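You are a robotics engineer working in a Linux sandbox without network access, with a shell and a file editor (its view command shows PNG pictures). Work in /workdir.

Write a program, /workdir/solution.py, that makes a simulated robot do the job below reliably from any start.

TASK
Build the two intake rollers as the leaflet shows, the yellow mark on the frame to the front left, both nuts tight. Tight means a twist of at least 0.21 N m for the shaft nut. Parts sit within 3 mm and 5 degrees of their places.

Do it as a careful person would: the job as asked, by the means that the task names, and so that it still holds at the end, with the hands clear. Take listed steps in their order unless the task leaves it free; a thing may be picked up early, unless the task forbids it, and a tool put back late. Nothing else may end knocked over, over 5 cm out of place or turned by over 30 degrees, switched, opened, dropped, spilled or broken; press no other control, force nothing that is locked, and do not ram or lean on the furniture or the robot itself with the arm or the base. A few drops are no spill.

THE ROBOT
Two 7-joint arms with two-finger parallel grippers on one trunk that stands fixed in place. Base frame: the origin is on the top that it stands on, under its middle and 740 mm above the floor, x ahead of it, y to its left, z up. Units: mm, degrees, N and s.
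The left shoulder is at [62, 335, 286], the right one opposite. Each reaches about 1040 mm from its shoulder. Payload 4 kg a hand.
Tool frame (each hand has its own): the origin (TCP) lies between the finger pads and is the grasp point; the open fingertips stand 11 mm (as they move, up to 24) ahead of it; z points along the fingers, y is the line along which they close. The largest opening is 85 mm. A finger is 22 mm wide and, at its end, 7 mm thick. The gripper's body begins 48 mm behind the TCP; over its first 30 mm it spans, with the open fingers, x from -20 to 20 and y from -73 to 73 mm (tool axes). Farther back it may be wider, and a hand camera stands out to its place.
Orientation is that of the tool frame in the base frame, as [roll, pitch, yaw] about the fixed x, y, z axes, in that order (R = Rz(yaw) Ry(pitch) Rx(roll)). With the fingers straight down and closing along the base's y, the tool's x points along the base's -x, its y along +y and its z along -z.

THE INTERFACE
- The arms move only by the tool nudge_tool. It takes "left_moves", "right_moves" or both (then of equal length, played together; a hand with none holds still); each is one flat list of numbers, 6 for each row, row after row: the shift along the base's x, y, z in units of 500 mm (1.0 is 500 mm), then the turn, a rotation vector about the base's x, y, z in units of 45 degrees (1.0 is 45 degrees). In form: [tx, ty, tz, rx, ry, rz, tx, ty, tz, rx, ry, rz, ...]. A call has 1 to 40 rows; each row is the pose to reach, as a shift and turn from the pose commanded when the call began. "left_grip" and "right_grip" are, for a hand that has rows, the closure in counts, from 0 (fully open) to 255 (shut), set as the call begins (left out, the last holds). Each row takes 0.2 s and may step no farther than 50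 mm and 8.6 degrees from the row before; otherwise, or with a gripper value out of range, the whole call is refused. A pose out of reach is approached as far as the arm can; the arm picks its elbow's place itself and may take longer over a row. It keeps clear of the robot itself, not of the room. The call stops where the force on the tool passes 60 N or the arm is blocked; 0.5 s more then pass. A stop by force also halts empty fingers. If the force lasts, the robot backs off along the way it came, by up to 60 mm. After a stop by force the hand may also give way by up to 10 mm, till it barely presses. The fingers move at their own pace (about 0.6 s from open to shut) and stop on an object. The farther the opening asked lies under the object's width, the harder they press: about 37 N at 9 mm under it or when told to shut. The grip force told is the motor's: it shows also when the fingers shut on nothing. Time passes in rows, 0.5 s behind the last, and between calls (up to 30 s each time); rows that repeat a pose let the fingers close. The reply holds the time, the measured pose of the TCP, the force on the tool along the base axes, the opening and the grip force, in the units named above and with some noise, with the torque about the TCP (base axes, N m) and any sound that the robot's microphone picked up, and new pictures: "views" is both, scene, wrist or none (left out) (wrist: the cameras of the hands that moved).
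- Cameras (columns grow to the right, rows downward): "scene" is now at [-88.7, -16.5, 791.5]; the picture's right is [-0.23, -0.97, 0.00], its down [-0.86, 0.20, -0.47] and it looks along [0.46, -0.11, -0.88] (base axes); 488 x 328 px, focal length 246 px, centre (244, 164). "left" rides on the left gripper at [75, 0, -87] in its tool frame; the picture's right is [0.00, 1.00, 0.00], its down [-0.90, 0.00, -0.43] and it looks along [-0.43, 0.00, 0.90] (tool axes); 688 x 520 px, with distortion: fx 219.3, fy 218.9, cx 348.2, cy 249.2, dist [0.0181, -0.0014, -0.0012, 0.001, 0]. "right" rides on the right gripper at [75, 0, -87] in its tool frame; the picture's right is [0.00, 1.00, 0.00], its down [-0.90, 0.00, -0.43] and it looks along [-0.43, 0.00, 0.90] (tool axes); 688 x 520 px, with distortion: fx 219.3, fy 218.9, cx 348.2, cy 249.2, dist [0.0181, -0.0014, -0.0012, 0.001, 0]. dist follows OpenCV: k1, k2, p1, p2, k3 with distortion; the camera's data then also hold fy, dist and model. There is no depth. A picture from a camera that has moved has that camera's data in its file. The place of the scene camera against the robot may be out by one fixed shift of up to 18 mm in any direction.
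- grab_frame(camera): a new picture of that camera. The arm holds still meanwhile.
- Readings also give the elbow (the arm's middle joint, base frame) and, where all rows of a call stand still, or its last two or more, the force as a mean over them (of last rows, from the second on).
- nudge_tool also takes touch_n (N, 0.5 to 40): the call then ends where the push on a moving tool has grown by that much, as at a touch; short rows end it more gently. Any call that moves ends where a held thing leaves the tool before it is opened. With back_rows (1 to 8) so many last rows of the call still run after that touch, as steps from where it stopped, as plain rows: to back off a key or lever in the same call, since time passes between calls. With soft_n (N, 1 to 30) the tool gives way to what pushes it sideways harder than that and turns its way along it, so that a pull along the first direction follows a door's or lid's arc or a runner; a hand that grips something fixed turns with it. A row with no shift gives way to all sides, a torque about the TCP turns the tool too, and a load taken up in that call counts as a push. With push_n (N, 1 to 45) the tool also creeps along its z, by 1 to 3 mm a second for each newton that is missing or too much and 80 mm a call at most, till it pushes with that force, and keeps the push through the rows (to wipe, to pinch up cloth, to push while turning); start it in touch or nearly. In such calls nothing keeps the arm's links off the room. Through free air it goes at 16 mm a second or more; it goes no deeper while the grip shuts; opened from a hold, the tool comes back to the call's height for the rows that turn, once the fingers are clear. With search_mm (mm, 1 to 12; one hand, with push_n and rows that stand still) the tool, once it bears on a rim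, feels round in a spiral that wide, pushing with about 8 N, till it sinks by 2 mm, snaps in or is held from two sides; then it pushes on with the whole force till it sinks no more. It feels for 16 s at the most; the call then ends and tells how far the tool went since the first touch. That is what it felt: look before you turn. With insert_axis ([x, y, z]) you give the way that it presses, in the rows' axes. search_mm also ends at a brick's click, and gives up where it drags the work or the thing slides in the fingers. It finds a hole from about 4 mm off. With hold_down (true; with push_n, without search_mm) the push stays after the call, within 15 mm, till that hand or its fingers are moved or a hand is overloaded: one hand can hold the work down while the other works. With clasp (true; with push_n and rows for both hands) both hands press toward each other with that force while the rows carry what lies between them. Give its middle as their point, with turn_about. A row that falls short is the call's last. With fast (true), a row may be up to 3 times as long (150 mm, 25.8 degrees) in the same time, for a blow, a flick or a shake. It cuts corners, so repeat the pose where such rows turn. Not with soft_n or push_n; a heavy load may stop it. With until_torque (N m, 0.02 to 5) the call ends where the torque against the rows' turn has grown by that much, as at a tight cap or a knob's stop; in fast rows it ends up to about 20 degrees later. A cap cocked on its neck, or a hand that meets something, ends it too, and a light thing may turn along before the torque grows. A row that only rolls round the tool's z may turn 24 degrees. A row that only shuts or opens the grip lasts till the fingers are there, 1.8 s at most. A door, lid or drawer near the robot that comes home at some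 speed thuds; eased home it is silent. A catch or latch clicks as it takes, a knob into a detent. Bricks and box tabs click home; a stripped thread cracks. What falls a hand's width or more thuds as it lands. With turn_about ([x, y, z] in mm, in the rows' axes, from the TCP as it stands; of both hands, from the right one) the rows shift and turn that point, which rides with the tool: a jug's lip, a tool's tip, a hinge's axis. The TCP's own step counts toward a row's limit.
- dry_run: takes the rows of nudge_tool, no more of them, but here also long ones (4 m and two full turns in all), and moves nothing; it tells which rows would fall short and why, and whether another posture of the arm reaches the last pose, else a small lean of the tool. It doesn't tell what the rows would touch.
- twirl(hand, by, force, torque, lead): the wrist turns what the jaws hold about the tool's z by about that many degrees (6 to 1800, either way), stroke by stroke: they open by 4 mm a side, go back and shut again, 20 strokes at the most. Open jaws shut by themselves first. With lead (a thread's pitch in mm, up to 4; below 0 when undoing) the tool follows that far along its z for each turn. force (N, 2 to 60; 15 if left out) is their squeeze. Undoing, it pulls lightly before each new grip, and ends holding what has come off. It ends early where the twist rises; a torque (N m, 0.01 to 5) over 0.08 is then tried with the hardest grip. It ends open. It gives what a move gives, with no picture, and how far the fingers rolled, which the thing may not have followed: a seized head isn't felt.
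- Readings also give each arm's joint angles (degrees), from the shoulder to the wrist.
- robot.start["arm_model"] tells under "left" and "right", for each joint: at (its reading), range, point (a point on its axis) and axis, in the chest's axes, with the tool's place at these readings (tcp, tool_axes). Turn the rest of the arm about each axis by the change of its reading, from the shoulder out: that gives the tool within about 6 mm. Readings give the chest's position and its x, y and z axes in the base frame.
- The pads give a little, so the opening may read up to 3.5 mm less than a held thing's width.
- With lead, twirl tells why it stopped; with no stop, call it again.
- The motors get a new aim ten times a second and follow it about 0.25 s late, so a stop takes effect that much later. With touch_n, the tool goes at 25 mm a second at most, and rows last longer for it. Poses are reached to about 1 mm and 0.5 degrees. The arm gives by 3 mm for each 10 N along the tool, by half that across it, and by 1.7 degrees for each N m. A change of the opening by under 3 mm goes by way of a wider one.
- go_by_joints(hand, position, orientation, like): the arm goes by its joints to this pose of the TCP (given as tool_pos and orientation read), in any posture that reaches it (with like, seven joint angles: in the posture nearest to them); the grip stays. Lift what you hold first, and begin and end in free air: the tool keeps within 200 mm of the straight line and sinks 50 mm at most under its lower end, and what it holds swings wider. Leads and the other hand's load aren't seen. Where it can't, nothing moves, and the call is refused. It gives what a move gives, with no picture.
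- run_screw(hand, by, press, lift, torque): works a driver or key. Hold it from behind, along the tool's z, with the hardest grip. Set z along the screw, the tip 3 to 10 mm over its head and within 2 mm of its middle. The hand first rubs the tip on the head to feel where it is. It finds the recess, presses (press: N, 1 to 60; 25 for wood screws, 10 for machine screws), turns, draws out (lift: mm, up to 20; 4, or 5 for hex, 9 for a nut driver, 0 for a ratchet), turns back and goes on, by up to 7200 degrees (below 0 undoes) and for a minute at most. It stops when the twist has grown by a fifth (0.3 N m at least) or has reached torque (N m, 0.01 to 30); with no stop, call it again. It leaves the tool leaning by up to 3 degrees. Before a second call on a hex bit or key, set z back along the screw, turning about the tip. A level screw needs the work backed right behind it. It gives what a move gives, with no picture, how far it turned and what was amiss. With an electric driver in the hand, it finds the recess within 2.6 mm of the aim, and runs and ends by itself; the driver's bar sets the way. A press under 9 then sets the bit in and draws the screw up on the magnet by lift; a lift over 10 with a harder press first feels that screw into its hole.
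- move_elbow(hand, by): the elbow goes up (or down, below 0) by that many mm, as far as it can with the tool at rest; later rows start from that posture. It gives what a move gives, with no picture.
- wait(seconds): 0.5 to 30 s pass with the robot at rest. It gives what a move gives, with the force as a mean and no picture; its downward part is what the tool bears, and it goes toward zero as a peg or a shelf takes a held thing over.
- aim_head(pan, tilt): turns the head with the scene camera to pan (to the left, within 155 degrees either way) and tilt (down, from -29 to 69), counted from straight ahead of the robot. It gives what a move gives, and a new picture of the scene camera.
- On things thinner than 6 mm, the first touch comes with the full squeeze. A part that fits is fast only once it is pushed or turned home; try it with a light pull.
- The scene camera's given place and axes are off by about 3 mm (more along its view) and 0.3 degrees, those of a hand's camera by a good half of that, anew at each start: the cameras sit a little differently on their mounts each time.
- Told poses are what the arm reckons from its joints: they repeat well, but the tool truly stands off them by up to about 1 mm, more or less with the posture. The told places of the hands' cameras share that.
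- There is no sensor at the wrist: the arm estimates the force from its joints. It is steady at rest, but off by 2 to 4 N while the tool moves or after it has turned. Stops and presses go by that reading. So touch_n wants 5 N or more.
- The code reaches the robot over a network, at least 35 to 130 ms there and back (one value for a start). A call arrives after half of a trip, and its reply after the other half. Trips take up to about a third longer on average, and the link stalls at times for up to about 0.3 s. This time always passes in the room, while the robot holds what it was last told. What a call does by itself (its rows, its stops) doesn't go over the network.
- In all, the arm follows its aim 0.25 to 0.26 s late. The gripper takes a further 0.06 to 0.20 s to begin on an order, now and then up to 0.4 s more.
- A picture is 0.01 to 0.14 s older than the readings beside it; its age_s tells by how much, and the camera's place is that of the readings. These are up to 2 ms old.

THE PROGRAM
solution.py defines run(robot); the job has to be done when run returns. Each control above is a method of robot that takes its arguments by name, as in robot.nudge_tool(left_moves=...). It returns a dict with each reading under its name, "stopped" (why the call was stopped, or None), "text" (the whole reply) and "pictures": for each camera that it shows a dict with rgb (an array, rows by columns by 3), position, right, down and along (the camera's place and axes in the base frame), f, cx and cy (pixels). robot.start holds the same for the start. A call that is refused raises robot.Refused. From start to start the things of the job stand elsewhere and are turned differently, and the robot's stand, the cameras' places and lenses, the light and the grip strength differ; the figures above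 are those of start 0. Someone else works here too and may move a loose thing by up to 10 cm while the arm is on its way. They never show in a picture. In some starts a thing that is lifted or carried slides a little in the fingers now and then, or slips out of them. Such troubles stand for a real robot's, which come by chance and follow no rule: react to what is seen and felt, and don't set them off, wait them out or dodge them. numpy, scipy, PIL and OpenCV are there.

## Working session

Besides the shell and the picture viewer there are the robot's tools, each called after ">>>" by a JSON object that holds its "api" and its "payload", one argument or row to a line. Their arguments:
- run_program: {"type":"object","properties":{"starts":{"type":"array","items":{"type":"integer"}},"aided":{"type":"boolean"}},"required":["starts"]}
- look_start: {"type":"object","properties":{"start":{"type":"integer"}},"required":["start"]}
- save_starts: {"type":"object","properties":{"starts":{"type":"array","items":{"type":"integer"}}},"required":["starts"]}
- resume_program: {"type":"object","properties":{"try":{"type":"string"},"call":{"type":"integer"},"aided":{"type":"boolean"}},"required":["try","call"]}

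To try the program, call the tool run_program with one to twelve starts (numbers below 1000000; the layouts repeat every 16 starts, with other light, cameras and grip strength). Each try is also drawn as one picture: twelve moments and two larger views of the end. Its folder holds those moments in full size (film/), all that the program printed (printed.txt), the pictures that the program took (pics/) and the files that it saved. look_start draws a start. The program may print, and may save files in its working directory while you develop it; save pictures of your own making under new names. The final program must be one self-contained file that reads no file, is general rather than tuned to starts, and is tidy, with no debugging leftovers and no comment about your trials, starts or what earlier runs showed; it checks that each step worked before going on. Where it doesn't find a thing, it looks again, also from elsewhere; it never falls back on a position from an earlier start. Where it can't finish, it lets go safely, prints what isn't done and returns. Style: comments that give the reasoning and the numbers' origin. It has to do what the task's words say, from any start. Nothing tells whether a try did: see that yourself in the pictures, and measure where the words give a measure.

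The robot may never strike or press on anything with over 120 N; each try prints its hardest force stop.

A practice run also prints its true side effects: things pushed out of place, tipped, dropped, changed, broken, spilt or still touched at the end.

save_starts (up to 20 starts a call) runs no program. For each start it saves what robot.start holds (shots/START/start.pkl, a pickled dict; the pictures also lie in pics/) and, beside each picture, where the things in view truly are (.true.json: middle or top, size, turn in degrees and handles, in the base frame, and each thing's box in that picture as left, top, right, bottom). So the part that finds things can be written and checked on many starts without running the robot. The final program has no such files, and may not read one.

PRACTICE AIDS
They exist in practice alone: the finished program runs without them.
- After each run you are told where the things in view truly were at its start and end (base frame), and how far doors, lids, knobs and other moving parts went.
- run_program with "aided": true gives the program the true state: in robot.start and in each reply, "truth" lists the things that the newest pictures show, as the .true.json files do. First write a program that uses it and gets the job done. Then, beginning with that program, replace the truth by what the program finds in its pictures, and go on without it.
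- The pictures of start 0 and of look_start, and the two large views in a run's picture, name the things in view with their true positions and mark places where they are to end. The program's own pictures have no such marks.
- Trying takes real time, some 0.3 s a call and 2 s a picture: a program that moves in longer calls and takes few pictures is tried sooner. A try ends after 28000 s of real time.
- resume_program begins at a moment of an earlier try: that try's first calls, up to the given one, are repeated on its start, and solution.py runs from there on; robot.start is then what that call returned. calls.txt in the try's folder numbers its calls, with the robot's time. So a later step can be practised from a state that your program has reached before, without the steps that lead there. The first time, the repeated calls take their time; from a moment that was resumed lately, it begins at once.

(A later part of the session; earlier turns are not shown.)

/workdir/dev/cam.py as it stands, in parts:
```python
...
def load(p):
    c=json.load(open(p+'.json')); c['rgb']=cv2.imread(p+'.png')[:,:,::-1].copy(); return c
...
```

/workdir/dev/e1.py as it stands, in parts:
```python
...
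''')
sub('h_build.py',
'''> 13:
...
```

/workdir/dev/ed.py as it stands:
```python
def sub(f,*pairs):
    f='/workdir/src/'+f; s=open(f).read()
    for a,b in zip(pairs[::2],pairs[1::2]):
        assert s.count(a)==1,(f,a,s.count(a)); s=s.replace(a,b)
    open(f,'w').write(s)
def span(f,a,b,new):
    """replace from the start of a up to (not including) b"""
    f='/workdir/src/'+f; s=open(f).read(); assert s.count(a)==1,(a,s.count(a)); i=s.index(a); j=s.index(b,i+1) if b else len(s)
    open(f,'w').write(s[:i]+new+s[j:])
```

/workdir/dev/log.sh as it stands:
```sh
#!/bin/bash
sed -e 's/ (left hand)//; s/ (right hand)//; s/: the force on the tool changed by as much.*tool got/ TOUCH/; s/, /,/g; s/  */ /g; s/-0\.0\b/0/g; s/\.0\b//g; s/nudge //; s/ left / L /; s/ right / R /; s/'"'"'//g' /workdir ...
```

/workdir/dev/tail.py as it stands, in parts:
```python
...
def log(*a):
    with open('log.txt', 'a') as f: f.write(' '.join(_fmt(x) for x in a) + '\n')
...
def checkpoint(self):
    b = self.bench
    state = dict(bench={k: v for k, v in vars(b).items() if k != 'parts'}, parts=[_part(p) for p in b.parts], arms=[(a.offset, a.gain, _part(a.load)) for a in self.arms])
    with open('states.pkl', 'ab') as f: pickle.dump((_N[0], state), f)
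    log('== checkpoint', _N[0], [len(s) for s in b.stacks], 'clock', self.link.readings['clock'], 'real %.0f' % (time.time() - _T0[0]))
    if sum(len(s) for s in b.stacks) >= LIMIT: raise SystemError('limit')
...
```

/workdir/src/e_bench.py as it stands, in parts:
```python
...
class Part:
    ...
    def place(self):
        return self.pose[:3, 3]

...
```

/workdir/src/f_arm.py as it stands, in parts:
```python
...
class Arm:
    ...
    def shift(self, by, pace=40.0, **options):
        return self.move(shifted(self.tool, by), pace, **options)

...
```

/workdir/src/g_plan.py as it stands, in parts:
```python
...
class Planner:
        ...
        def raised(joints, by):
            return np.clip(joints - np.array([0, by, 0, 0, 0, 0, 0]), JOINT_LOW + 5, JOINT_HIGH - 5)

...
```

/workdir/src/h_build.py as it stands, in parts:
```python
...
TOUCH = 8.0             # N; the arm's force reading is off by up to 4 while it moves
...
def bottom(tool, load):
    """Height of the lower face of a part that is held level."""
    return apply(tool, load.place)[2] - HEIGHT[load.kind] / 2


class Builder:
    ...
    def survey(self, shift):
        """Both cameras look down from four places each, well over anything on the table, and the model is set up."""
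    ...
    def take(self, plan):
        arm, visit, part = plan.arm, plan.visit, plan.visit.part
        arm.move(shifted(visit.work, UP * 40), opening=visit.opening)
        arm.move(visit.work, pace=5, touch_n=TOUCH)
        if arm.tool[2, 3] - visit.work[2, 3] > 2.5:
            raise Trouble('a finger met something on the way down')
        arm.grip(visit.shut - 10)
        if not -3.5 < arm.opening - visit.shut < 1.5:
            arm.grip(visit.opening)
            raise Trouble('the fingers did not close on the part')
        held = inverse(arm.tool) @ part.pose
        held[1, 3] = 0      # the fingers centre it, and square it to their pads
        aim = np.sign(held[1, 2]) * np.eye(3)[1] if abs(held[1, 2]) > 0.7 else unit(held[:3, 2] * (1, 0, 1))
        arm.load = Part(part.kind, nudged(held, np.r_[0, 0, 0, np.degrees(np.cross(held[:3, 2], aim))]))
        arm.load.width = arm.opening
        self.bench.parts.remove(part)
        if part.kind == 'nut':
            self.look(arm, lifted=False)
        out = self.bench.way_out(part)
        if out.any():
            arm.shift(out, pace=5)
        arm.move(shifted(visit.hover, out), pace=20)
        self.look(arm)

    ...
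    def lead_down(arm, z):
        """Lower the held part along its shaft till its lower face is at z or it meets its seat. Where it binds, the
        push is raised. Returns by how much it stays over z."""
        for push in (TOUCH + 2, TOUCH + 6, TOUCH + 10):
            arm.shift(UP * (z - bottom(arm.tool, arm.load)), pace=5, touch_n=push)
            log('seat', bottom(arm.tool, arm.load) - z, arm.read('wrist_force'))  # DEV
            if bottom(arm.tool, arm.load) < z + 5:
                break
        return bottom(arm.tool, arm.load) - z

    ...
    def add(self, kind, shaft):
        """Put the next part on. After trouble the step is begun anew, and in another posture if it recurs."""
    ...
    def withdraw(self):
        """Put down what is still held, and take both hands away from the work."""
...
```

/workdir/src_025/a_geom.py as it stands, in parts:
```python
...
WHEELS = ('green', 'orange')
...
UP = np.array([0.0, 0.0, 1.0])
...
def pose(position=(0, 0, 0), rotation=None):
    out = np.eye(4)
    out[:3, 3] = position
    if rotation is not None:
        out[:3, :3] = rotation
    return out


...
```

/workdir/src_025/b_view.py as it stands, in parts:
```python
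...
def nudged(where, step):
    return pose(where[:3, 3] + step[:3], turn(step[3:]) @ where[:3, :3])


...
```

```bash
cd /workdir/dev; ./log.sh 030_start46 | awk '/checkpoint .* \(8 8\)/,0' | grep -v "pic \|^board\|tip shares\|go_by" | cut -c1-170 | head -100
```

```text
== checkpoint 380 (8 8) clock 633.50 real 1211
travel L [500 241.4 39.6] cost 0.00 [0] (1 1) [11 23 0 92 0 64 -59] [11 40 0 105 0 35 -59]
#386 t651 L 5 [-53.3 -59.1 -127.9 0 -0.1 -0.2] {left_grip: 126} -> [446.7 182.4 99.9] F [2.6 -0.4 -1.6] op 43.10
#388 t652 L 3 [53.3 59 -0.3 0.1 0.1 0.3] -> [500.5 241.8 99.4] F [2.2 -1 -2.1] op 43.10
found ((nut [499.9 240.9 19] 0.00 0.10 0.83) (nut [443.7 223.7 19] 0.00 59.44 0.83))
travel L [499.9 240.9 39.6] cost 0.00 [0] () [11 23 0 92 0 64 -59] [11 40 0 105 0 35 -59]
#390 t655 L 2 [-0.6 -0.9 -19.8 0 0.1 -0.1] {left_grip: 126} -> [499.5 240.2 79.9] F [1.5 0.1 -1.7] op 43.10
#391 t658 L 10 [0.4 0.7 -40.3 -0.1 -0.1 0] {touch_n: 8} -> [499.7 241.2 39.9] F [-0.5 -2 1] op 43.10
#392 t659 L 2 [0 0 0 0 0 0] {left_grip: 198} -> [499.7 241.2 40] F [0.1 -2.2 0.9] op 30.10
#393 t661 L 2 [0 0 0 0 0 0] {left_grip: 126} -> [499.7 241.2 40] F [-0.1 -2 0.7] op 42.80
== TROUBLE nut the fingers did not close on the part
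#394 t663 L 11 [0 0 188 0 0 0] -> [499.9 241.2 227.9] F [0.6 -1 -0.6] op 42.80
travel L [411.8 155.4 216.6] cost 32.00 [0] (2) [37 11 0 112 17 51 -71] [37 12 0 113 17 49 -72]
#395 t665 L 6 [-88.1 -85.8 0.1 8.9 -12.2 -23.9] -> [411.9 155.4 227.8] F [-0.5 -0.9 -0.4] op 42.80
#396 t666 L 2 [-0.1 0 -11.2 0.1 0 -0.2] {left_grip: 0} -> [411.6 155.4 216.9] F [0.2 -2.9 -0.9] op 85.20
found ((nut [443.6 223.9 19] 0.00 60.00 0.96) (nut [498.9 241.7 19] 0.00 0.12 0.91))
travel L [498.9 241.7 39.6] cost 0.00 [0] (2 2) [11 23 0 93 0 64 -59] [11 40 0 106 0 34 -59]
#398 t670 L 2 [0 0 11.1 0 0 0] -> [411.4 155.7 227.5] F [1.1 -2.6 -1.4] op 85.20
#399 t672 L 6 [87.5 86 0.5 -8.8 12.2 24] -> [498.7 241.6 228] F [0.6 -1.3 -0.3] op 85.20
#400 t674 L 5 [-53.3 -59.4 -128.4 -0.3 0.1 0.1] {left_grip: 126} -> [445.9 181.7 99.4] F [1.3 -0.3 -1.5] op 43.70
#402 t675 L 4 [53 60 0.2 0.1 -0.1 0.1] -> [499.1 242.1 100.1] F [-0.8 -2.2 0.6] op 43.70
found ((nut [499.2 241.5 19] 0.00 0.03 0.84) (nut [443.8 223.7 19] 0.00 59.37 0.83))
travel L [499.2 241.5 39.6] cost 0.00 [0] () [11 23 0 93 0 64 -59] [11 40 0 106 0 34 -59]
#404 t678 L 2 [0.1 -0.6 -20.5 0.2 -0.2 0.1] {left_grip: 126} -> [498.5 241.2 79.2] F [-0.5 0 0.7] op 43.70
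#405 t680 L 9 [0.7 0.3 -39.6 -0.1 0.2 -0.4] {touch_n: 8} -> [499.1 241.4 39.6] F [0.3 -2.3 -0.3] op 43.70
#406 t682 L 2 [0 0 0 0 0 0] {left_grip: 198} -> [499.3 241.3 39.7] F [0.7 -2.4 -0.3] op 30.10
#407 t683 L 2 [0 0 0 0 0 0] {left_grip: 126} -> [499.3 241.3 39.7] F [0.2 -1.9 -0.6] op 42.80
== TROUBLE nut the fingers did not close on the part
#408 t685 L 11 [0 0 188.3 0 0 0] -> [499.5 241.4 228.2] F [1 -1.5 -1.7] op 42.80
travel L [538 177 216.6] cost 32.00 [0] (1) [26 35 0 74 13 79 -125] [26 36 0 75 13 77 -125]
#410 t690 L 2 [0.3 0 -11.5 -0.1 0.1 0] {left_grip: 0} -> [537.7 176.8 216.7] F [0.6 -0.2 -0.9] op 85.20
found ((nut [498.2 241.6 19] 0.00 60.00 0.96) (nut [443.3 223.7 19] 0.00 59.65 0.90))
travel L [498.2 241.6 39.6] cost 0.00 [0] (2 2) [11 23 0 93 0 64 -119] [11 40 0 106 0 34 -119]
#412 t694 L 2 [0 0 11.3 0 0 0] -> [538 176.7 228.4] F [0.2 1.2 -0.2] op 85.20
#413 t695 L 4 [-39.8 64.9 -0.4 -14.7 -2.9 12] -> [498.5 241.6 227.8] F [1.6 1.7 0.5] op 85.20
#414 t697 L 5 [24.4 -76.1 -128.2 0.2 -0.3 -0.1] {left_grip: 126} -> [523 165.3 99.1] F [0.3 0.1 -0.4] op 43.10
#416 t698 L 4 [-24.8 76.3 0.5 0 -0.1 0] -> [498.4 242 100.3] F [-0.3 -1.4 0.1] op 43.10
found ((nut [443.7 223.6 19] 0.00 59.23 0.90) (nut [498.8 241.5 19] 0.00 59.85 0.85))
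travel L [498.8 241.5 39.6] cost 0.00 [0] () [11 23 0 93 0 64 -119] [11 40 0 106 0 34 -119]
#418 t702 L 2 [0.4 -0.5 -20.7 0.2 0.1 -0.1] {left_grip: 126} -> [498.3 242 78.7] F [1.2 -0.1 1] op 43.10
#419 t704 L 9 [0.5 -0.5 -39.1 0.1 -0.1 0] {touch_n: 8} -> [498.5 240.7 39.6] F [-0.4 1.3 -0.3] op 43.10
#420 t706 L 2 [0 0 0 0 0 0] {left_grip: 198} -> [499.3 240.9 39.8] F [1.7 0.2 -0.8] op 27.60
nut shares (0.77 0.72 0.72 0.30)
held nut [0.3 -0.3 20.8] moved [-0.2 -0.4 0] [-0.9 -0.3 0] 0.77
#422 t707 L 4 [-0.5 0.6 59.8 -0.3 0.1 0] -> [498.2 241.7 100.5] F [-0.4 0.9 -2.7] op 27.60
nut shares (0.75)
held nut [0.3 0.1 21.6] moved [0.4 0.1 -0.8] [0 0 0] 0.75
travel L [494.3 -164.7 186.2] cost 0.00 [12.4] (1 1 1 2 2) [49 54 0 36 1 90 -49] [49 54 0 42 1 83 -49]
#427 t715 L 5 [0.4 0 128.6 0.1 0 -0.1] -> [559.7 -52.4 229.5] F [-1 -0.5 -2.3] op 27.60
#428 t717 L 5 [-65.4 -112.3 -1.5 0.1 0 -0.2] -> [494.3 -164.7 226.4] F [-0.8 -1.6 -2.5] op 27.60
#429 t718 L 2 [0 0 -13.8 -0.1 -0.1 0.3] -> [494.7 -164.6 213.5] F [-1 -0.6 -1.3] op 27.60
#430 t719 L 4 [-72.2 -0.2 0 0 0 0] -> [422.3 -164.2 213] F [0.6 -1.6 -2.5] op 27.60
nut shares (0.80)
held nut [0.3 -0.1 20.3] moved [0 0.2 1.2] [0 0 0] 0.80
tip [-0.7 0.1 0]
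#432 t721 L 4 [71.3 -0.6 -1.7 -0.2 0.3 -0.1] -> [493.2 -165.1 211.3] F [-2.3 -0.2 -1.9] op 27.60
#433 t722 L 4 [0.4 0.3 -11 -0.1 0.1 0] {touch_n: 8} -> [494 -165.2 200.7] F [1.4 -0.1 -0.4] op 27.60
#434 t724 L 5 [-0.4 0.4 -10.4 0.4 0 0] {touch_n: 6} -> [494.7 -164.6 193.7] F [2 -0.1 3.9] op 27.60
nut shares (0.78)
held nut [0.3 0.1 20.9] moved [0 -0.2 -0.5] [0 0 0] 0.78
entry [1.2 0.1] -4.17 [2 -0.1 3.9]
#436 t725 L 2 [0 0 0 0 0 0] {left_grip: 147} -> [494.7 -164.6 193.7] F [0 0.6 -0.2] op 36.00
travel L [494.3 -164.7 186] cost 0.00 [9.4] () [49 55 0 33 0 92 -49] [49 55 0 40 0 84 -49]
#437 t727 L 3 [-0.4 -0.1 -7.7 -0.2 1.3 -0.1] {touch_n: 8,left_grip: 144} -> [492.8 -164.7 182.3] F [0.3 -1 -0.1] op 36.90
#438 t728 L 2 [1.5 0 3.7 -0.2 -0.1 0] -> [494.8 -164.7 185.8] F [-0.2 -1.4 -1.4] op 36.90
#439 t790 twirl L {by: 900,lead: 1.25,torque: 0.4} -> [495.2 -164.7 182.6] F [-0.4 3.8 3.2] op 41.50 fingers rolled: 900 strokes: 6
#440 t791 L 2 [-0.9 0 3.4 -0.5 -0.7 0] -> [494.5 -164.8 185.9] F [-0.2 3.3 1.8] op 41.50
#441 t862 twirl L {by: 900,lead: 1.25,torque: 0.4} -> [495.7 -164.5 183.5] F [-0.6 3.3 2.9] op 41.50 fingers rolled: 900 strokes: 6
#442 t863 L 2 [-1.4 -0.2 2.5 0.2 -0.8 0] -> [493.8 -165.2 186.5] F [-0.5 3.2 2.7] op 41.50
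#443 t903 twirl L {by: 900,lead: 1.25,torque: 0.4} -> [495.4 -164.8 185.5] F [0.1 3.1 1.5] op 41.90 fingers rolled: 376 strokes: 4 stopped: the twist at the wrist rose to
#444 t904 L 2 [-1.1 0.1 0.5 0.5 -0.2 0] -> [494.2 -164.5 186] F [-0.2 3.1 0.5] op 41.90
#445 t916 twirl L {by: 180,lead: 1.25,torque: 0.3} -> [494.3 -165.3 186.2] F [-1.1 2.3 1.5] op 41.90 fingers rolled: 1 strokes: 2 stopped: the twist at the wrist rose to 
#446 t917 L 4 [0 0 41.8 0 0 0] -> [494.6 -164.8 227.7] F [0 1.5 2] op 41.90
== checkpoint 446 (9 8) clock 916.90 real 2108
travel L [443.7 223.6 39.6] cost 0.00 [0] (1) [42 20 35 102 -13 63 69] [40 41 35 115 -40 36 94]
#448 t923 L 5 [-24.9 75.9 -128.7 0.1 -0.1 0] {left_grip: 126} -> [418 300.1 99.3] F [0 -1.9 0.9] op 43.10
#450 t925 L 4 [25.7 -76.5 0.3 0.1 -0.1 0] -> [444.6 222.9 99.1] F [-0.7 -0.2 0.6] op 43.10
found ((nut [443.8 223.4 19] 0.00 0.80 0.82))
travel L [443.8 223.4 39.6] cost 0.00 [0] () [42 20 35 102 -13 63 69] [40 41 35 115 -40 36 94]
#452 t928 L 2 [-0.8 0.5 -19.5 -0.2 -0.1 0] {left_grip: 126} -> [443.3 223.6 79.9] F [0.8 -1.6 -0.2] op 43.10
#453 t930 L 10 [0.5 -0.2 -40.3 -0.2 -0.1 0] {touch_n: 8} -> [444.2 223.3 39.8] F [0.3 1 1.1] op 43.10
#454 t931 L 2 [0 0 0 0 0 0] {left_grip: 198} -> [444.3 223.2 39.9] F [0.4 0.8 1.2] op 30.10
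#455 t933 L 2 [0 0 0 0 0 0] {left_grip: 126} -> [444.3 223.2 39.9] F [0.3 0.8 0.7] op 42.80
== TROUBLE nut the fingers did not close on the part
#456 t935 L 11 [0 0 188.1 0 0 0] -> [444 223.4 228.2] F [0.7 1 -0.5] op 42.80
travel L [409.7 316.5 216.6] cost 32.00 [0] (1) [-10 14 0 109 -16 63 115] [-10 14 0 110 -17 61 115]
#458 t940 L 2 [0.6 -0.4 -11.9 0 0 0.2] {left_grip: 0} -> [410 316 216.1] F [-1.1 1.2 1.1] op 85.20
found ((nut [444.4 223.4 19] 0.00 60.00 0.96))
travel L [444.4 223.4 39.6] cost 0.00 [0] (2 1) [42 20 35 102 -13 63 69] [40 41 35 115 -40 36 94]
#460 t942 L 2 [0 0 11.9 0 0 0] -> [409.7 316 228] F [-0.4 1.2 1] op 85.20
#462 t947 L 5 [-25 76.2 -128.2 0.1 -0.2 0] {left_grip: 126} -> [418.6 300 100.3] F [1.9 0.5 0.7] op 43.10
#464 t948 L 4 [25.8 -76.6 -0.7 0 0.1 0.1] -> [445.2 222.6 99.1] F [0.7 1.5 -0.7] op 43.10
found ((nut [444.3 223.4 19] 0.00 0.93 0.81))
travel L [444.3 223.4 39.6] cost 0.00 [0] () [42 20 35 102 -13 63 69] [40 41 35 115 -40 36 94]
#466 t951 L 2 [-0.9 0.8 -19.5 -0.1 0.2 0.1] {left_grip: 126} -> [444.2 223.9 79.4] F [-0.4 -0.1 -0.3] op 43.10
#467 t954 L 9 [0.1 -0.5 -39.8 0 -0.3 -0.4] {touch_n: 8} -> [444.5 223.3 39.6] F [0.6 0.1 0.1] op 43.10
#468 t955 L 2 [0 0 0 0 0 0] {left_grip: 198} -> [444.5 223.2 39.7] F [0.9 0.1 0.5] op 30.10
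#469 t956 L 2 [0 0 0 0 0 0] {left_grip: 126} -> [444.5 223.2 39.6] F [0.7 0.2 0.2] op 42.80
== TROUBLE nut the fingers did not close on the part
#470 t959 L 11 [0 0 188.4 0 0 0] -> [444.3 223 228] F [-0.2 1.2 0.9] op 42.80
```

```bash
cd /workdir/dev && ./log.sh 030_start44 | grep -B26 -A22 "binds" | grep -v "pic \|^board\|tip shares\|go_by" | cut -c1-170
```

```text
travel L [638.8 380.2 30.9] cost 0.00 [0] () [-30 39 0 89 120 -66 -55] [-30 60 0 91 108 -56 -31]
#174 t332 L 2 [-0.1 2.1 -19.8 -1 -0.4 0.2] {left_grip: 62} -> [638.4 380.7 71.4] F [0.3 -0.5 0.8] op 64.40
#175 t335 L 10 [0.4 -0.5 -40.5 0.1 0.1 -0.4] {touch_n: 8} -> [639.1 380.4 30.3] F [0.9 -0.7 -1.3] op 64.40
#176 t336 L 2 [0 0 0 0 0 0] {left_grip: 132} -> [639.1 380.4 30.3] F [1 -0.3 -1.7] op 50.80
#177 t338 L 5 [-0.3 -0.2 60.6 0.1 0.1 0.1] -> [638.9 379.9 91.2] F [-0.1 -1.2 -1.1] op 50.80
held green [-6.9 0 16.3] moved [0.1 -0.2 -0.6] [0.2 -0.1 -0.8] 0.82
travel L [524.3 40 100.1] cost 0.00 [0.7] (1 1 2 2) [12 35 0 86 137 -66 -70] [12 46 0 92 130 -54 -55]
#181 t343 L 5 [0.5 0.6 128.3 0 0.1 0] -> [540.1 129.8 228.7] F [-0.9 0.6 -0.6] op 50.80
#182 t345 L 4 [-15.8 -89.8 -0.7 0.1 0.1 -0.1] -> [524.6 39.3 227.5] F [0 0.3 -0.7] op 50.80
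#183 t346 L 3 [-0.3 0.7 -24.9 0 -0.1 0] -> [524.1 40.2 202.5] F [-0.1 1.4 0.8] op 50.80
held green [-6.9 -0.1 15.9] moved [0.2 0.2 0.3] [-0.1 0 0] 0.76
tip [0 1 0]
#185 t348 L 5 [0.1 0.6 -19.2 0.1 -0.1 -0.1] {touch_n: 8} -> [524.1 40.6 183.1] F [1.3 -0.9 -1.1] op 50.80
#186 t350 L 7 [0.1 0.2 -16.8 0.1 -0.1 -0.1] {touch_n: 6} -> [524 40.8 167.2] F [-1.6 0.2 -2.6] op 50.80
entry [-0.1 0.1] -6.15 [-1.6 0.2 -2.6]
#187 t352 L 15 [0 0 -69.4 0 0 0] {touch_n: 10} -> [524.1 40.5 156.1] F [-0.5 0.1 -5] op 50.80 stopped in row 4 TOUCH
seat 58.30 [-0.5 0.1 -5]
#188 t353 L 13 [0 0 -58.3 0 0 0] {touch_n: 14} -> [524.1 40.8 154.2] F [0.9 1 -4.6] op 50.80 stopped in row 4 TOUCH
seat 56.42 [0.9 1 -4.6]
#189 t355 L 13 [0 0 -56.4 0 0 0] {touch_n: 18} -> [524.4 40.8 151.6] F [-0.4 0.4 -4.8] op 50.80 stopped in row 5 TOUCH
seat 53.83 [-0.4 0.4 -4.8]
== TROUBLE green the ring binds on the shaft
#190 t356 L 5 [0 0 76.4 0 0 0] -> [524.9 40.8 229.3] F [0.5 -0.5 0.1] op 50.80
held green [-6.6 0.3 16.1] moved [-0.5 -0.3 0] [0.1 0 -0.2] 0.79
travel L [524.7 40.6 99.8] cost 0.00 [0.5] () [11 35 0 86 137 -66 -70] [11 46 0 92 130 -54 -55]
#192 t358 L 3 [-0.2 -0.2 -27 -0.6 0.2 0.4] -> [524.3 40.5 202.3] F [0.2 -0.6 -0.2] op 50.80
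held green [-6.7 -0.1 16.2] moved [0.4 -0.1 -0.1] [-0.2 0 0] 0.79
tip [0 0.2 0]
#194 t360 L 5 [-0.1 0.4 -18.9 0.3 0 0] {touch_n: 8} -> [524.5 41.2 183.4] F [-1 1 1.2] op 50.80
#195 t362 L 7 [-0.3 -0.3 -17 0.3 0 0] {touch_n: 6} -> [524 40.8 166.2] F [1 -0.3 -2] op 50.80
entry [-0.2 0] -7.26 [1 -0.3 -2]
#196 t364 L 15 [0 0 -68.3 0 0 0] {touch_n: 10} -> [524.2 40.9 154.6] F [1.6 -0.2 0.1] op 50.80 stopped in row 6 TOUCH
seat 56.69 [1.6 -0.2 0.1]
#197 t367 L 13 [0 0 -56.7 0 0 0] {touch_n: 14} -> [524.2 40.8 100.5] F [-3.1 0.5 3.8] op 50.80
seat 2.61 [-3.1 0.5 3.8]
#198 t369 L 2 [0 0 0 0 0 0] {left_grip: 71} -> [524.2 40.8 99.8] F [-2 -0.9 -0.9] op 61.60
#199 t370 L 4 [0 0 30 0 0 0] -> [523.9 41 127.7] F [-0.7 -0.7 0.2] op 61.60
#200 t372 L 7 [0 0 100.3 0 0 0] -> [523.9 40.9 228.1] F [-1.5 -0.1 0.4] op 61.60
== checkpoint 200 (4 4) clock 372.40 real 684
travel L [342.1 -165.5 40.6] cost 0.00 [0.9] (2) [43 49 0 58 146 -91 -61] [43 62 0 66 144 -73 -49]
#201 t376 L 9 [-181.8 -206.4 -0.1 0 0 -55.1] -> [341.6 -165.3 227.6] F [-1.2 0.5 1.4] op 61.60
```

```bash
cd /workdir/dev && python3 - <<'E'
from ed import *
sub('h_build.py',
'''        if not -3.5 < arm.opening - visit.shut < 1.5:
''','''        if not -3.5 < arm.opening - visit.shut < 2.5:       # the pads give, and a nut's knurl is up to 1.5 mm wider
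''',
'''Where it binds, the
        push is raised. Returns by how much it stays over z."""
        for push in (TOUCH + 2, TOUCH + 6, TOUCH + 10):
            arm.shift(UP * (z - bottom(arm.tool, arm.load)), pace=5, touch_n=push)
''','''Where it binds, the
        grip is eased for a moment so that it can square itself, and the push is raised. Returns what is left to z."""
        for push, opening in ((TOUCH + 2, None), (TOUCH + 6, arm.load.width - 2), (TOUCH + 10, arm.load.width - 10)):
            arm.shift(UP * (z - bottom(arm.tool, arm.load)), pace=5, opening=opening, touch_n=push)
''')
E
cat build.py; ./log.sh 030_start44 | grep checkpoint | sed -n 7,9p; cd ..; awk 'length>120 && !/# DEV$/' src/*.py; cat > dev/exp7.py <<'E'

def experiment(robot):
    """every wheel is offered with a wrong tilt"""
    b = Builder(robot); b.survey((0, 0, 0))
    rng = np.random.default_rng(int(abs(b.bench.parts[0].place[0]) * 1000))
    _enter = b.enter
    def enter(arm, *a):
        if arm.load.kind in WHEELS + ('long',) and not getattr(arm.load, 'done', 0):
            arm.load.done = 1
            e = (rng.choice([-1, 1]) * rng.uniform(0, 1.0), rng.choice([-1, 1]) * rng.uniform(2, 3.5))
            ax = np.cross([0, 1, 0], arm.load.pose[:3, 2])
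            arm.load.pose = nudged(arm.load.pose, np.r_[0, 0, 0, ax * e[0] + (0, e[1], 0)])
            log('== TILT', e)
        _enter(arm, *a)
    b.enter = enter
    for kind, shaft in [('green', 0), ('green', 1), ('orange', 0), ('orange', 1), ('long', 0)]:
        checkpoint(b)
        b.add(kind, shaft)
    b.withdraw()
E
python3 dev/build.py exp=dev/exp7.py
```

```text
"""build.py final | [limit=N] [resume=TRY:CALL] [exp=file]"""
import sys,glob,pickle,base64,zlib
a=dict(x.split('=') for x in sys.argv[1:] if '=' in x)
src=''.join(open(f).read() for f in sorted(glob.glob('/workdir/src/*.py')))
def loads(p):
    out=[]
    with open(p,'rb') as f:
        while True:
            try: out.append(pickle.load(f))
            except EOFError: return out
if __name__=='__main__':
  if 'final' in sys.argv: src=''.join(l for l in src.splitlines(True) if not l.rstrip().endswith('# DEV'))
  else:
    state=None; call=0
    if 'resume' in a:
        t,call=a['resume'].split(':'); call=int(call)
        n,s=[x for x in loads(f'/workdir/runs/{t}/states.pkl') if x[0]<=int(a.get('state',call))][-1]; print('state of call',n)
        state=base64.b64encode(zlib.compress(pickle.dumps(s))).decode()
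    src+=f"\nLIMIT={a.get('limit',99)}\nCALL0={call}\nREFUSED_UNCOUNTED=0\nSTATE={state!r}\n"+open('/workdir/dev/tail.py').read()
    if 'exp' in a: src+=open(a['exp']).read()
  compile(src,'solution.py','exec'); open('/workdir/solution.py','w').write(src); print(len(src.splitlines()),'lines')
== checkpoint 145 (3 3) clock 278.90 real 504
== checkpoint 166 (4 3) clock 312.90 real 568
== checkpoint 200 (4 4) clock 372.40 real 684
2215 lines
```

>>> {"api": "run_program", "payload": {
  "starts": [14,12,1,2]
}}

```text
start 14: the program ran to its end; ended at 266 s after 133 calls; force stops 0; side effects: none; picture: runs/031_start14/film.png
truly, at the start (base frame, mm): long spacer middle [688.0, -336.0, 13.0], turned -136.0 degrees; green intake wheel middle [450.0, -345.0, 21.0], turned -88.0 degrees; short spacer middle [658.0, -396.0, 18.0], turned 157.0 degrees; orange intake wheel middle [455.0, 42.0, 21.0], turned -174.0 degrees; short spacer middle [395.0, 313.0, 11.0], turned -5.0 degrees; green intake wheel middle [650.0, 157.0, 21.0], turned -172.0 degrees; short spacer middle [598.0, -227.0, 18.0], turned -113.0 degrees; short spacer middle [402.0, -21.0, 18.0], turned 29.0 degrees; orange intake wheel middle [675.0, -273.0, 18.0], turned -116.0 degrees; short spacer middle [597.0, -129.0, 18.0], turned 0.0 degrees; green intake wheel middle [359.0, -369.0, 19.0], turned 153.0 degrees; short spacer middle [564.0, 310.0, 6.0], turned 142.0 degrees; orange intake wheel middle [659.0, -42.0, 21.0], turned 3.0 degrees; long spacer middle [569.0, 4.0, 24.0], turned 13.0 degrees; side plate middle [495.0, -465.0, 26.0], turned 180.0 degrees; shaft nut middle [444.0, 223.0, 19.0], turned -115.0 degrees
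truly, at the end (base frame, mm): long spacer middle [495.0, -165.0, 79.0], turned -106.0 degrees; green intake wheel middle [495.0, -165.0, 38.0], turned -30.0 degrees; short spacer middle [658.0, -396.0, 18.0], turned 157.0 degrees; orange intake wheel middle [495.0, -165.0, 57.0], turned 150.0 degrees; short spacer middle [395.0, 313.0, 11.0], turned -5.0 degrees; green intake wheel middle [495.0, -55.0, 38.0], turned 149.0 degrees; short spacer middle [598.0, -227.0, 18.0], turned -113.0 degrees; short spacer middle [402.0, -21.0, 18.0], turned 29.0 degrees; orange intake wheel middle [675.0, -273.0, 18.0], turned -116.0 degrees; short spacer middle [597.0, -129.0, 18.0], turned 0.0 degrees; green intake wheel middle [359.0, -369.0, 19.0], turned 153.0 degrees; short spacer middle [564.0, 310.0, 6.0], turned 142.0 degrees; orange intake wheel middle [495.0, -55.0, 57.0], turned -31.0 degrees; long spacer middle [569.0, 4.0, 24.0], turned 13.0 degrees; side plate middle [495.0, -465.0, 26.0], turned -180.0 degrees; shaft nut middle [444.0, 223.0, 19.0], turned -115.0 degrees

start 12: the program ran to its end; ended at 271 s after 135 calls; force stops 0; side effects: none; picture: runs/031_start12/film.png
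truly, at the start (base frame, mm): long spacer middle [450.0, -264.0, 24.0], turned 23.0 degrees; green intake wheel middle [165.0, -312.0, 10.0], turned 63.0 degrees; short spacer middle [234.0, -349.0, 11.0], turned -50.0 degrees; orange intake wheel middle [807.0, 90.0, 21.0], turned 114.0 degrees; short spacer middle [572.0, -35.0, 18.0], turned -63.0 degrees; green intake wheel middle [644.0, 373.0, 15.0], turned 26.0 degrees; short spacer middle [337.0, -167.0, 18.0], turned -138.0 degrees; short spacer middle [617.0, -85.0, 18.0], turned -10.0 degrees; orange intake wheel middle [506.0, -118.0, 21.0], turned 148.0 degrees; short spacer middle [540.0, -214.0, 11.0], turned 41.0 degrees; green intake wheel middle [251.0, -131.0, 21.0], turned 136.0 degrees; short spacer middle [739.0, 25.0, 18.0], turned 77.0 degrees; orange intake wheel middle [675.0, 131.0, 21.0], turned 81.0 degrees; long spacer middle [460.0, 147.0, 24.0], turned -114.0 degrees; side plate middle [233.0, -255.0, 26.0], turned 135.0 degrees; shaft nut middle [682.0, 293.0, 19.0], turned 45.0 degrees
truly, at the end (base frame, mm): long spacer middle [450.0, -264.0, 24.0], turned 23.0 degrees; green intake wheel middle [165.0, -312.0, 10.0], turned 63.0 degrees; orange intake wheel middle [807.0, 90.0, 21.0], turned 114.0 degrees; short spacer middle [572.0, -35.0, 18.0], turned -63.0 degrees; green intake wheel middle [523.0, 35.0, 38.0], turned -75.0 degrees; short spacer middle [617.0, -85.0, 18.0], turned -9.0 degrees; orange intake wheel middle [523.0, 35.0, 57.0], turned 165.0 degrees; short spacer middle [540.0, -214.0, 11.0], turned 41.0 degrees; green intake wheel middle [445.0, -42.0, 38.0], turned 164.0 degrees; short spacer middle [739.0, 25.0, 18.0], turned 77.0 degrees; orange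 intake wheel middle [445.0, -42.0, 57.0], turned 45.0 degrees; long spacer middle [445.0, -43.0, 79.0], turned -145.0 degrees; side plate middle [233.0, -255.0, 26.0], turned 135.0 degrees; shaft nut middle [682.0, 293.0, 19.0], turned 45.0 degrees; shaft nut middle [753.0, 230.0, 19.0], turned -101.0 degrees

start 1: the program ran to its end; ended at 254 s after 131 calls; force stops 0; side effects: none; picture: runs/031_start1/film.png
truly, at the start (base frame, mm): long spacer middle [570.0, 99.0, 24.0], turned 19.0 degrees; green intake wheel middle [420.0, -75.0, 21.0], turned 107.0 degrees; short spacer middle [644.0, 215.0, 18.0], turned -24.0 degrees; orange intake wheel middle [582.0, 419.0, 21.0], turned 140.0 degrees; short spacer middle [697.0, 379.0, 6.0], turned 54.0 degrees; green intake wheel middle [475.0, 539.0, 10.0], turned -94.0 degrees; short spacer middle [634.0, 27.0, 18.0], turned -48.0 degrees; short spacer middle [645.0, 153.0, 18.0], turned -44.0 degrees; orange intake wheel middle [654.0, -68.0, 21.0], turned -111.0 degrees; short spacer middle [477.0, -173.0, 18.0], turned 16.0 degrees; green intake wheel middle [679.0, -203.0, 17.0], turned 147.0 degrees; short spacer middle [349.0, 257.0, 6.0], turned -116.0 degrees; orange intake wheel middle [603.0, 320.0, 21.0], turned 63.0 degrees; long spacer middle [331.0, 300.0, 11.0], turned 91.0 degrees; side plate middle [495.0, -265.0, 26.0], turned -180.0 degrees; shaft nut middle [406.0, 449.0, 19.0], turned -165.0 degrees
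truly, at the end (base frame, mm): long spacer middle [495.0, 35.0, 79.0], turned 16.0 degrees; green intake wheel middle [495.0, 145.0, 38.0], turned 90.0 degrees; orange intake wheel middle [582.0, 419.0, 21.0], turned 140.0 degrees; green intake wheel middle [475.0, 539.0, 10.0], turned -94.0 degrees; orange intake wheel middle [495.0, 35.0, 57.0], turned -90.0 degrees; short spacer middle [477.0, -173.0, 18.0], turned 16.0 degrees; short spacer middle [349.0, 257.0, 6.0], turned -116.0 degrees; orange intake wheel middle [495.0, 145.0, 57.0], turned 30.0 degrees; long spacer middle [331.0, 300.0, 11.0], turned 91.0 degrees; side plate middle [495.0, -265.0, 26.0], turned -180.0 degrees

start 2: the program ran to its end; ended at 331 s after 166 calls; force stops 0; side effects: none; picture: runs/031_start2/film.png
truly, at the start (base frame, mm): long spacer middle [466.0, -324.0, 13.0], turned -179.0 degrees; green intake wheel middle [518.0, -78.0, 21.0], turned 176.0 degrees; short spacer middle [560.0, -322.0, 11.0], turned -3.0 degrees; orange intake wheel middle [390.0, 533.0, 10.0], turned -92.0 degrees; short spacer middle [534.0, 319.0, 18.0], turned -167.0 degrees; green intake wheel middle [398.0, 322.0, 21.0], turned -117.0 degrees; short spacer middle [679.0, 228.0, 6.0], turned -36.0 degrees; short spacer middle [549.0, 227.0, 18.0], turned 14.0 degrees; orange intake wheel middle [625.0, -2.0, 21.0], turned -43.0 degrees; short spacer middle [674.0, -110.0, 12.0], turned -81.0 degrees; green intake wheel middle [377.0, -175.0, 21.0], turned 55.0 degrees; short spacer middle [450.0, 213.0, 18.0], turned 108.0 degrees; orange intake wheel middle [675.0, 395.0, 18.0], turned -140.0 degrees; long spacer middle [323.0, 438.0, 13.0], turned -145.0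 degrees; side plate middle [495.0, -265.0, 26.0], turned -180.0 degrees; shaft nut middle [417.0, 457.0, 19.0], turned -143.0 degrees
truly, at the end (base frame, mm): long spacer middle [466.0, -324.0, 13.0], turned -179.0 degrees; orange intake wheel middle [390.0, 533.0, 10.0], turned -92.0 degrees; short spacer middle [534.0, 319.0, 18.0], turned -167.0 degrees; green intake wheel middle [495.0, 145.0, 38.0], turned -150.0 degrees; short spacer middle [679.0, 228.0, 6.0], turned -36.0 degrees; short spacer middle [549.0, 227.0, 18.0], turned 14.0 degrees; orange intake wheel middle [495.0, 35.0, 57.0], turned -30.0 degrees; short spacer middle [675.0, -110.0, 12.0], turned -81.0 degrees; green intake wheel middle [377.0, -175.0, 21.0], turned 55.0 degrees; short spacer middle [450.0, 213.0, 18.0], turned 108.0 degrees; orange intake wheel middle [495.0, 145.0, 57.0], turned -150.0 degrees; long spacer middle [495.0, 35.0, 79.0], turned 134.0 degrees; side plate middle [495.0, -265.0, 26.0], turned -180.0 degrees; shaft nut middle [417.0, 457.0, 19.0], turned -143.0 degrees; shaft nut middle [500.0, 440.0, 19.0], turned 90.0 degrees
orange wheel: the part slipped out of the fingers
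long spacer: the fingers did not close on the part
```

```bash
cd /workdir/dev; for s in 14 12 1 2; do ./log.sh 031_start$s | grep "TILT\|^seat\|^entry" | sed 's/ \[.*//' | tr '\n' ' ' | sed 's/== /\n/g'; done; ./log.sh 031_start2 | grep -B8 "did not close" | cut -c1-170
```

```text
TILT (0.65 -2.60) entry seat 95.06 seat 4.25 
TILT (-0.15 -3.10) entry seat 96.06 seat 1.36 
TILT (-0.59 -3.18) entry entry seat 91.49 seat 1.29 
TILT (-0.48 3.49) entry seat 89.10 seat 2.50 
TILT (-0.24 -2.80) entry seat 65.71 seat 1.97 
TILT (-0.04 -2.13) entry seat 90.10 seat 1.60 
TILT (-0.69 -2.57) entry seat 93.82 seat 0.21 
TILT (0.79 -2.07) entry seat 85.90 seat 1.91 
TILT (-0.20 3.31) entry entry seat 83.09 seat 6.77 seat 1.47 
TILT (-0.47 -2.09) entry seat 2.33 
TILT (0.92 -2.27) entry seat 91.93 seat 0.63 
TILT (-0.04 -2.71) entry entry seat 93.20 seat 1.39 
TILT (-0.20 -3.30) entry seat 91.59 seat 1.38 
TILT (-0.42 -2.20) entry seat 91.39 seat 2.30 
TILT (-0.48 -2.07) entry seat 3.20 
TILT (0.59 2.85) entry seat 93.05 seat 1.95 
TILT (0.33 -2.31) entry entry seat 94.80 seat 0.90 
TILT (0.86 3.15) entry seat 89.83 seat 2.14 
TILT (-0.75 2.84) entry seat 89.08 seat 17.39 entry seat 2.28 
TILT (0.45 2.61) entry seat 68.70 seat 1.87 #131 pic left
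board [1.3 0] 0.92
found ((long [323.4 437.9 12.7] 0.00 59.49 0.94))
travel L [328.6 434.1 34.1] cost 0.00 [0] () [26 28 35 104 11 80 -138] [24 53 35 112 -4 52 -135]
#132 t272 L 2 [1.7 0.1 -20.8 0 0.4 0] {left_grip: 148} -> [328.2 434.5 74] F [-1.3 0.3 -1.8] op 35.20
#133 t275 L 9 [0.4 -0.4 -39.9 0.1 -0.2 -0.1] {touch_n: 8} -> [329 434.1 34.2] F [-0.3 0 -0.6] op 35.20
#134 t276 L 2 [0 0 0 0 0 0] {left_grip: 220} -> [328.9 434.1 34.2] F [-0.6 0.3 -0.8] op 11.20
#135 t277 L 2 [0 0 0 0 0 0] {left_grip: 148} -> [328.9 434.2 34.2] F [-0.9 0.5 -1.1] op 35.20
== TROUBLE long the fingers did not close on the part
```

```bash
cd /workdir/dev && ./log.sh 031_start2 | grep -B9 -A22 "slipped" | cut -c1-190; ./log.sh 031_start1 | grep "touch_n: 14" | cut -c1-150;  ./log.sh 031_start2 | grep "touch_n: 14" | cut -c1-150
```

```text
== TILT (-0.75 2.84)
#105 t218 L 5 [1 0.6 -19.1 -2.4 1.4 0.1] {touch_n: 8} -> [491.5 142.8 183.3] F [-0.3 -0.7 -0.5] op 50.80
#106 t220 L 7 [0.1 0 -16.9 0 0.1 0.1] {touch_n: 6} -> [491.7 143.1 166.9] F [0.3 -0.4 -0.2] op 50.80
entry [0.2 0.3] -6.47 [0.3 -0.4 -0.2]
#107 t221 L 20 [0 0 -94.5 0 0 0] {touch_n: 10} -> [491.5 142.8 161.5] F [1.6 -1.9 -5.7] op 50.80 stopped in row 3 TOUCH
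seat 89.08 [1.6 -1.9 -5.7]
#108 t226 L 19 [0 0 -89.1 0 0 0] {touch_n: 14,left_grip: 109} -> [491.7 142.3 89.8] F [-3.3 0.5 2.5] op 49.20 heard: thud stopped in row 18 TOUCH
seat 17.39 [-3.3 0.5 2.5]
#109 t227 L 5 [0 0 -17.4 0 0 0] {touch_n: 18,left_grip: 131} -> [490.4 143.4 90.8] F [-0.9 0.6 3.9] op 41.60 stopped in row 3 TOUCH
== TROUBLE orange the part slipped out of the fingers
#110 t229 L 2 [0 0 0 0 0 0] {left_grip: 71} -> [490.3 143.5 90.8] F [1.5 -0.5 0.9] op 61.20
#111 t233 L 18 [0 0 82.6 0 0 0] {touch_n: 8} -> [491.9 142.5 172.8] F [-0.6 -1 -0.6] op 61.20
#112 t234 L 2 [0 0 0 0 0 0] {left_grip: 120} -> [491.9 142.5 172.7] F [-1.4 -0.8 -0.3] op 45.20
#113 t235 L 2 [0 0 0 0 0 0] {left_grip: 71} -> [491.9 142.4 172.7] F [-1.4 -0.9 0.2] op 61.20
#114 t240 L 21 [0 0 -98.4 0 0 0] {touch_n: 8} -> [491.5 143.1 74.1] F [1.1 0.5 -0.6] op 61.20
#115 t242 L 2 [0 0 0 0 0 0] {left_grip: 120} -> [491.4 142.9 74.4] F [1 0.5 -0.9] op 50.80
#116 t242 L 2 [0 0 0 0 0 0] {left_grip: 131} -> [491.4 142.8 74.5] F [1.1 0.7 -0.8] op 50.80
#117 t245 L 9 [0 0 153.5 0 0 0] -> [491.3 143.3 227.9] F [0.8 0 -1.3] op 50.80
#118 pic left
held orange [-6.8 -0.1 15.7] moved [0 -0.1 0.1] [-0.3 0.4 -0.7] 0.85
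travel L [491.4 142.7 74.3] cost 0.00 [15.1] () [46 24 0 104 44 57 -112] [46 41 0 112 61 42 -138]
#119 t247 L 3 [0.1 -0.6 -25.7 0.3 -0.2 0.6] -> [491.6 142.4 201.6] F [0.9 2 -0.5] op 50.80
#120 pic left
held orange [-6.6 0.2 15.7] moved [0.2 -0.2 0.1] [0 0 -0.1] 0.85
tip shares (0.96 0.92 0.54 0.49)
tip [0.2 -0.2 0]
#121 t249 L 5 [-0.2 0.2 -18.5 0.1 -0.3 0] {touch_n: 8} -> [492 142.6 183.6] F [0 0.1 -0.5] op 50.80
#122 t251 L 7 [-0.6 0 -17.5 -0.1 0.2 0.4] {touch_n: 6} -> [491.3 142.1 165.8] F [-0.5 0.2 0.1] op 50.80
entry [-0.1 -0.5] -7.27 [-0.5 0.2 0.1]
#123 t255 L 20 [0 0 -93.7 0 0 0] {touch_n: 10} -> [491.4 142.6 74.4] F [-0.7 0.9 4.4] op 50.80
seat 2.28 [-0.7 0.9 4.4]
#124 t257 L 2 [0 0 0 0 0 0] {left_grip: 71} -> [491.3 142.6 74.4] F [-0.9 0.2 -1] op 61.20
#36 t83 R 20 [0 0 -91.9 0 0 0] {touch_n: 14,right_grip: 110} -> [499 30.1 69.7] F [1.2 1.4 -0.7] op 50.70
#59 t124 R 20 [0 0 -93.2 0 0 0] {touch_n: 14,right_grip: 111} -> [499.6 139.8 70.4] F [0.3 0.1 -0.2] op 50.40
#81 t164 R 20 [0 0 -91.6 0 0 0] {touch_n: 14,right_grip: 110} -> [498.4 29.2 74.2] F [-0.7 -1.5 -0.1] op 50.70
#106 t212 L 20 [0 0 -91.4 0 0 0] {touch_n: 14,left_grip: 111} -> [496.8 151.3 74.1] F [1.7 -1.2 5] op 50.40
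#35 t85 L 20 [0 0 -93 0 0 0] {touch_n: 14,left_grip: 112} -> [493.6 31.1 71.4] F [0.1 1.6 1.4] op 50.00
#61 t137 R 20 [0 0 -94.8 0 0 0] {touch_n: 14,right_grip: 109} -> [489.5 147.3 69.9] F [-0.4 0.6 0.6] op 50.80
#83 t176 R 19 [0 0 -89.8 0 0 0] {touch_n: 14,right_grip: 111} -> [492 37 74.9] F [-0.5 0.6 0.8] op 50.40
#108 t226 L 19 [0 0 -89.1 0 0 0] {touch_n: 14,left_grip: 109} -> [491.7 142.3 89.8] F [-3.3 0.5 2.5] op 49.20 heard: thud stopped in row 18 TOUCH
#161 t320 L 15 [0 0 -68.7 0 0 0] {touch_n: 14,left_grip: 196} -> [491.7 30.1 101.1] F [0.3 0.9 2.5] op 21.20
```

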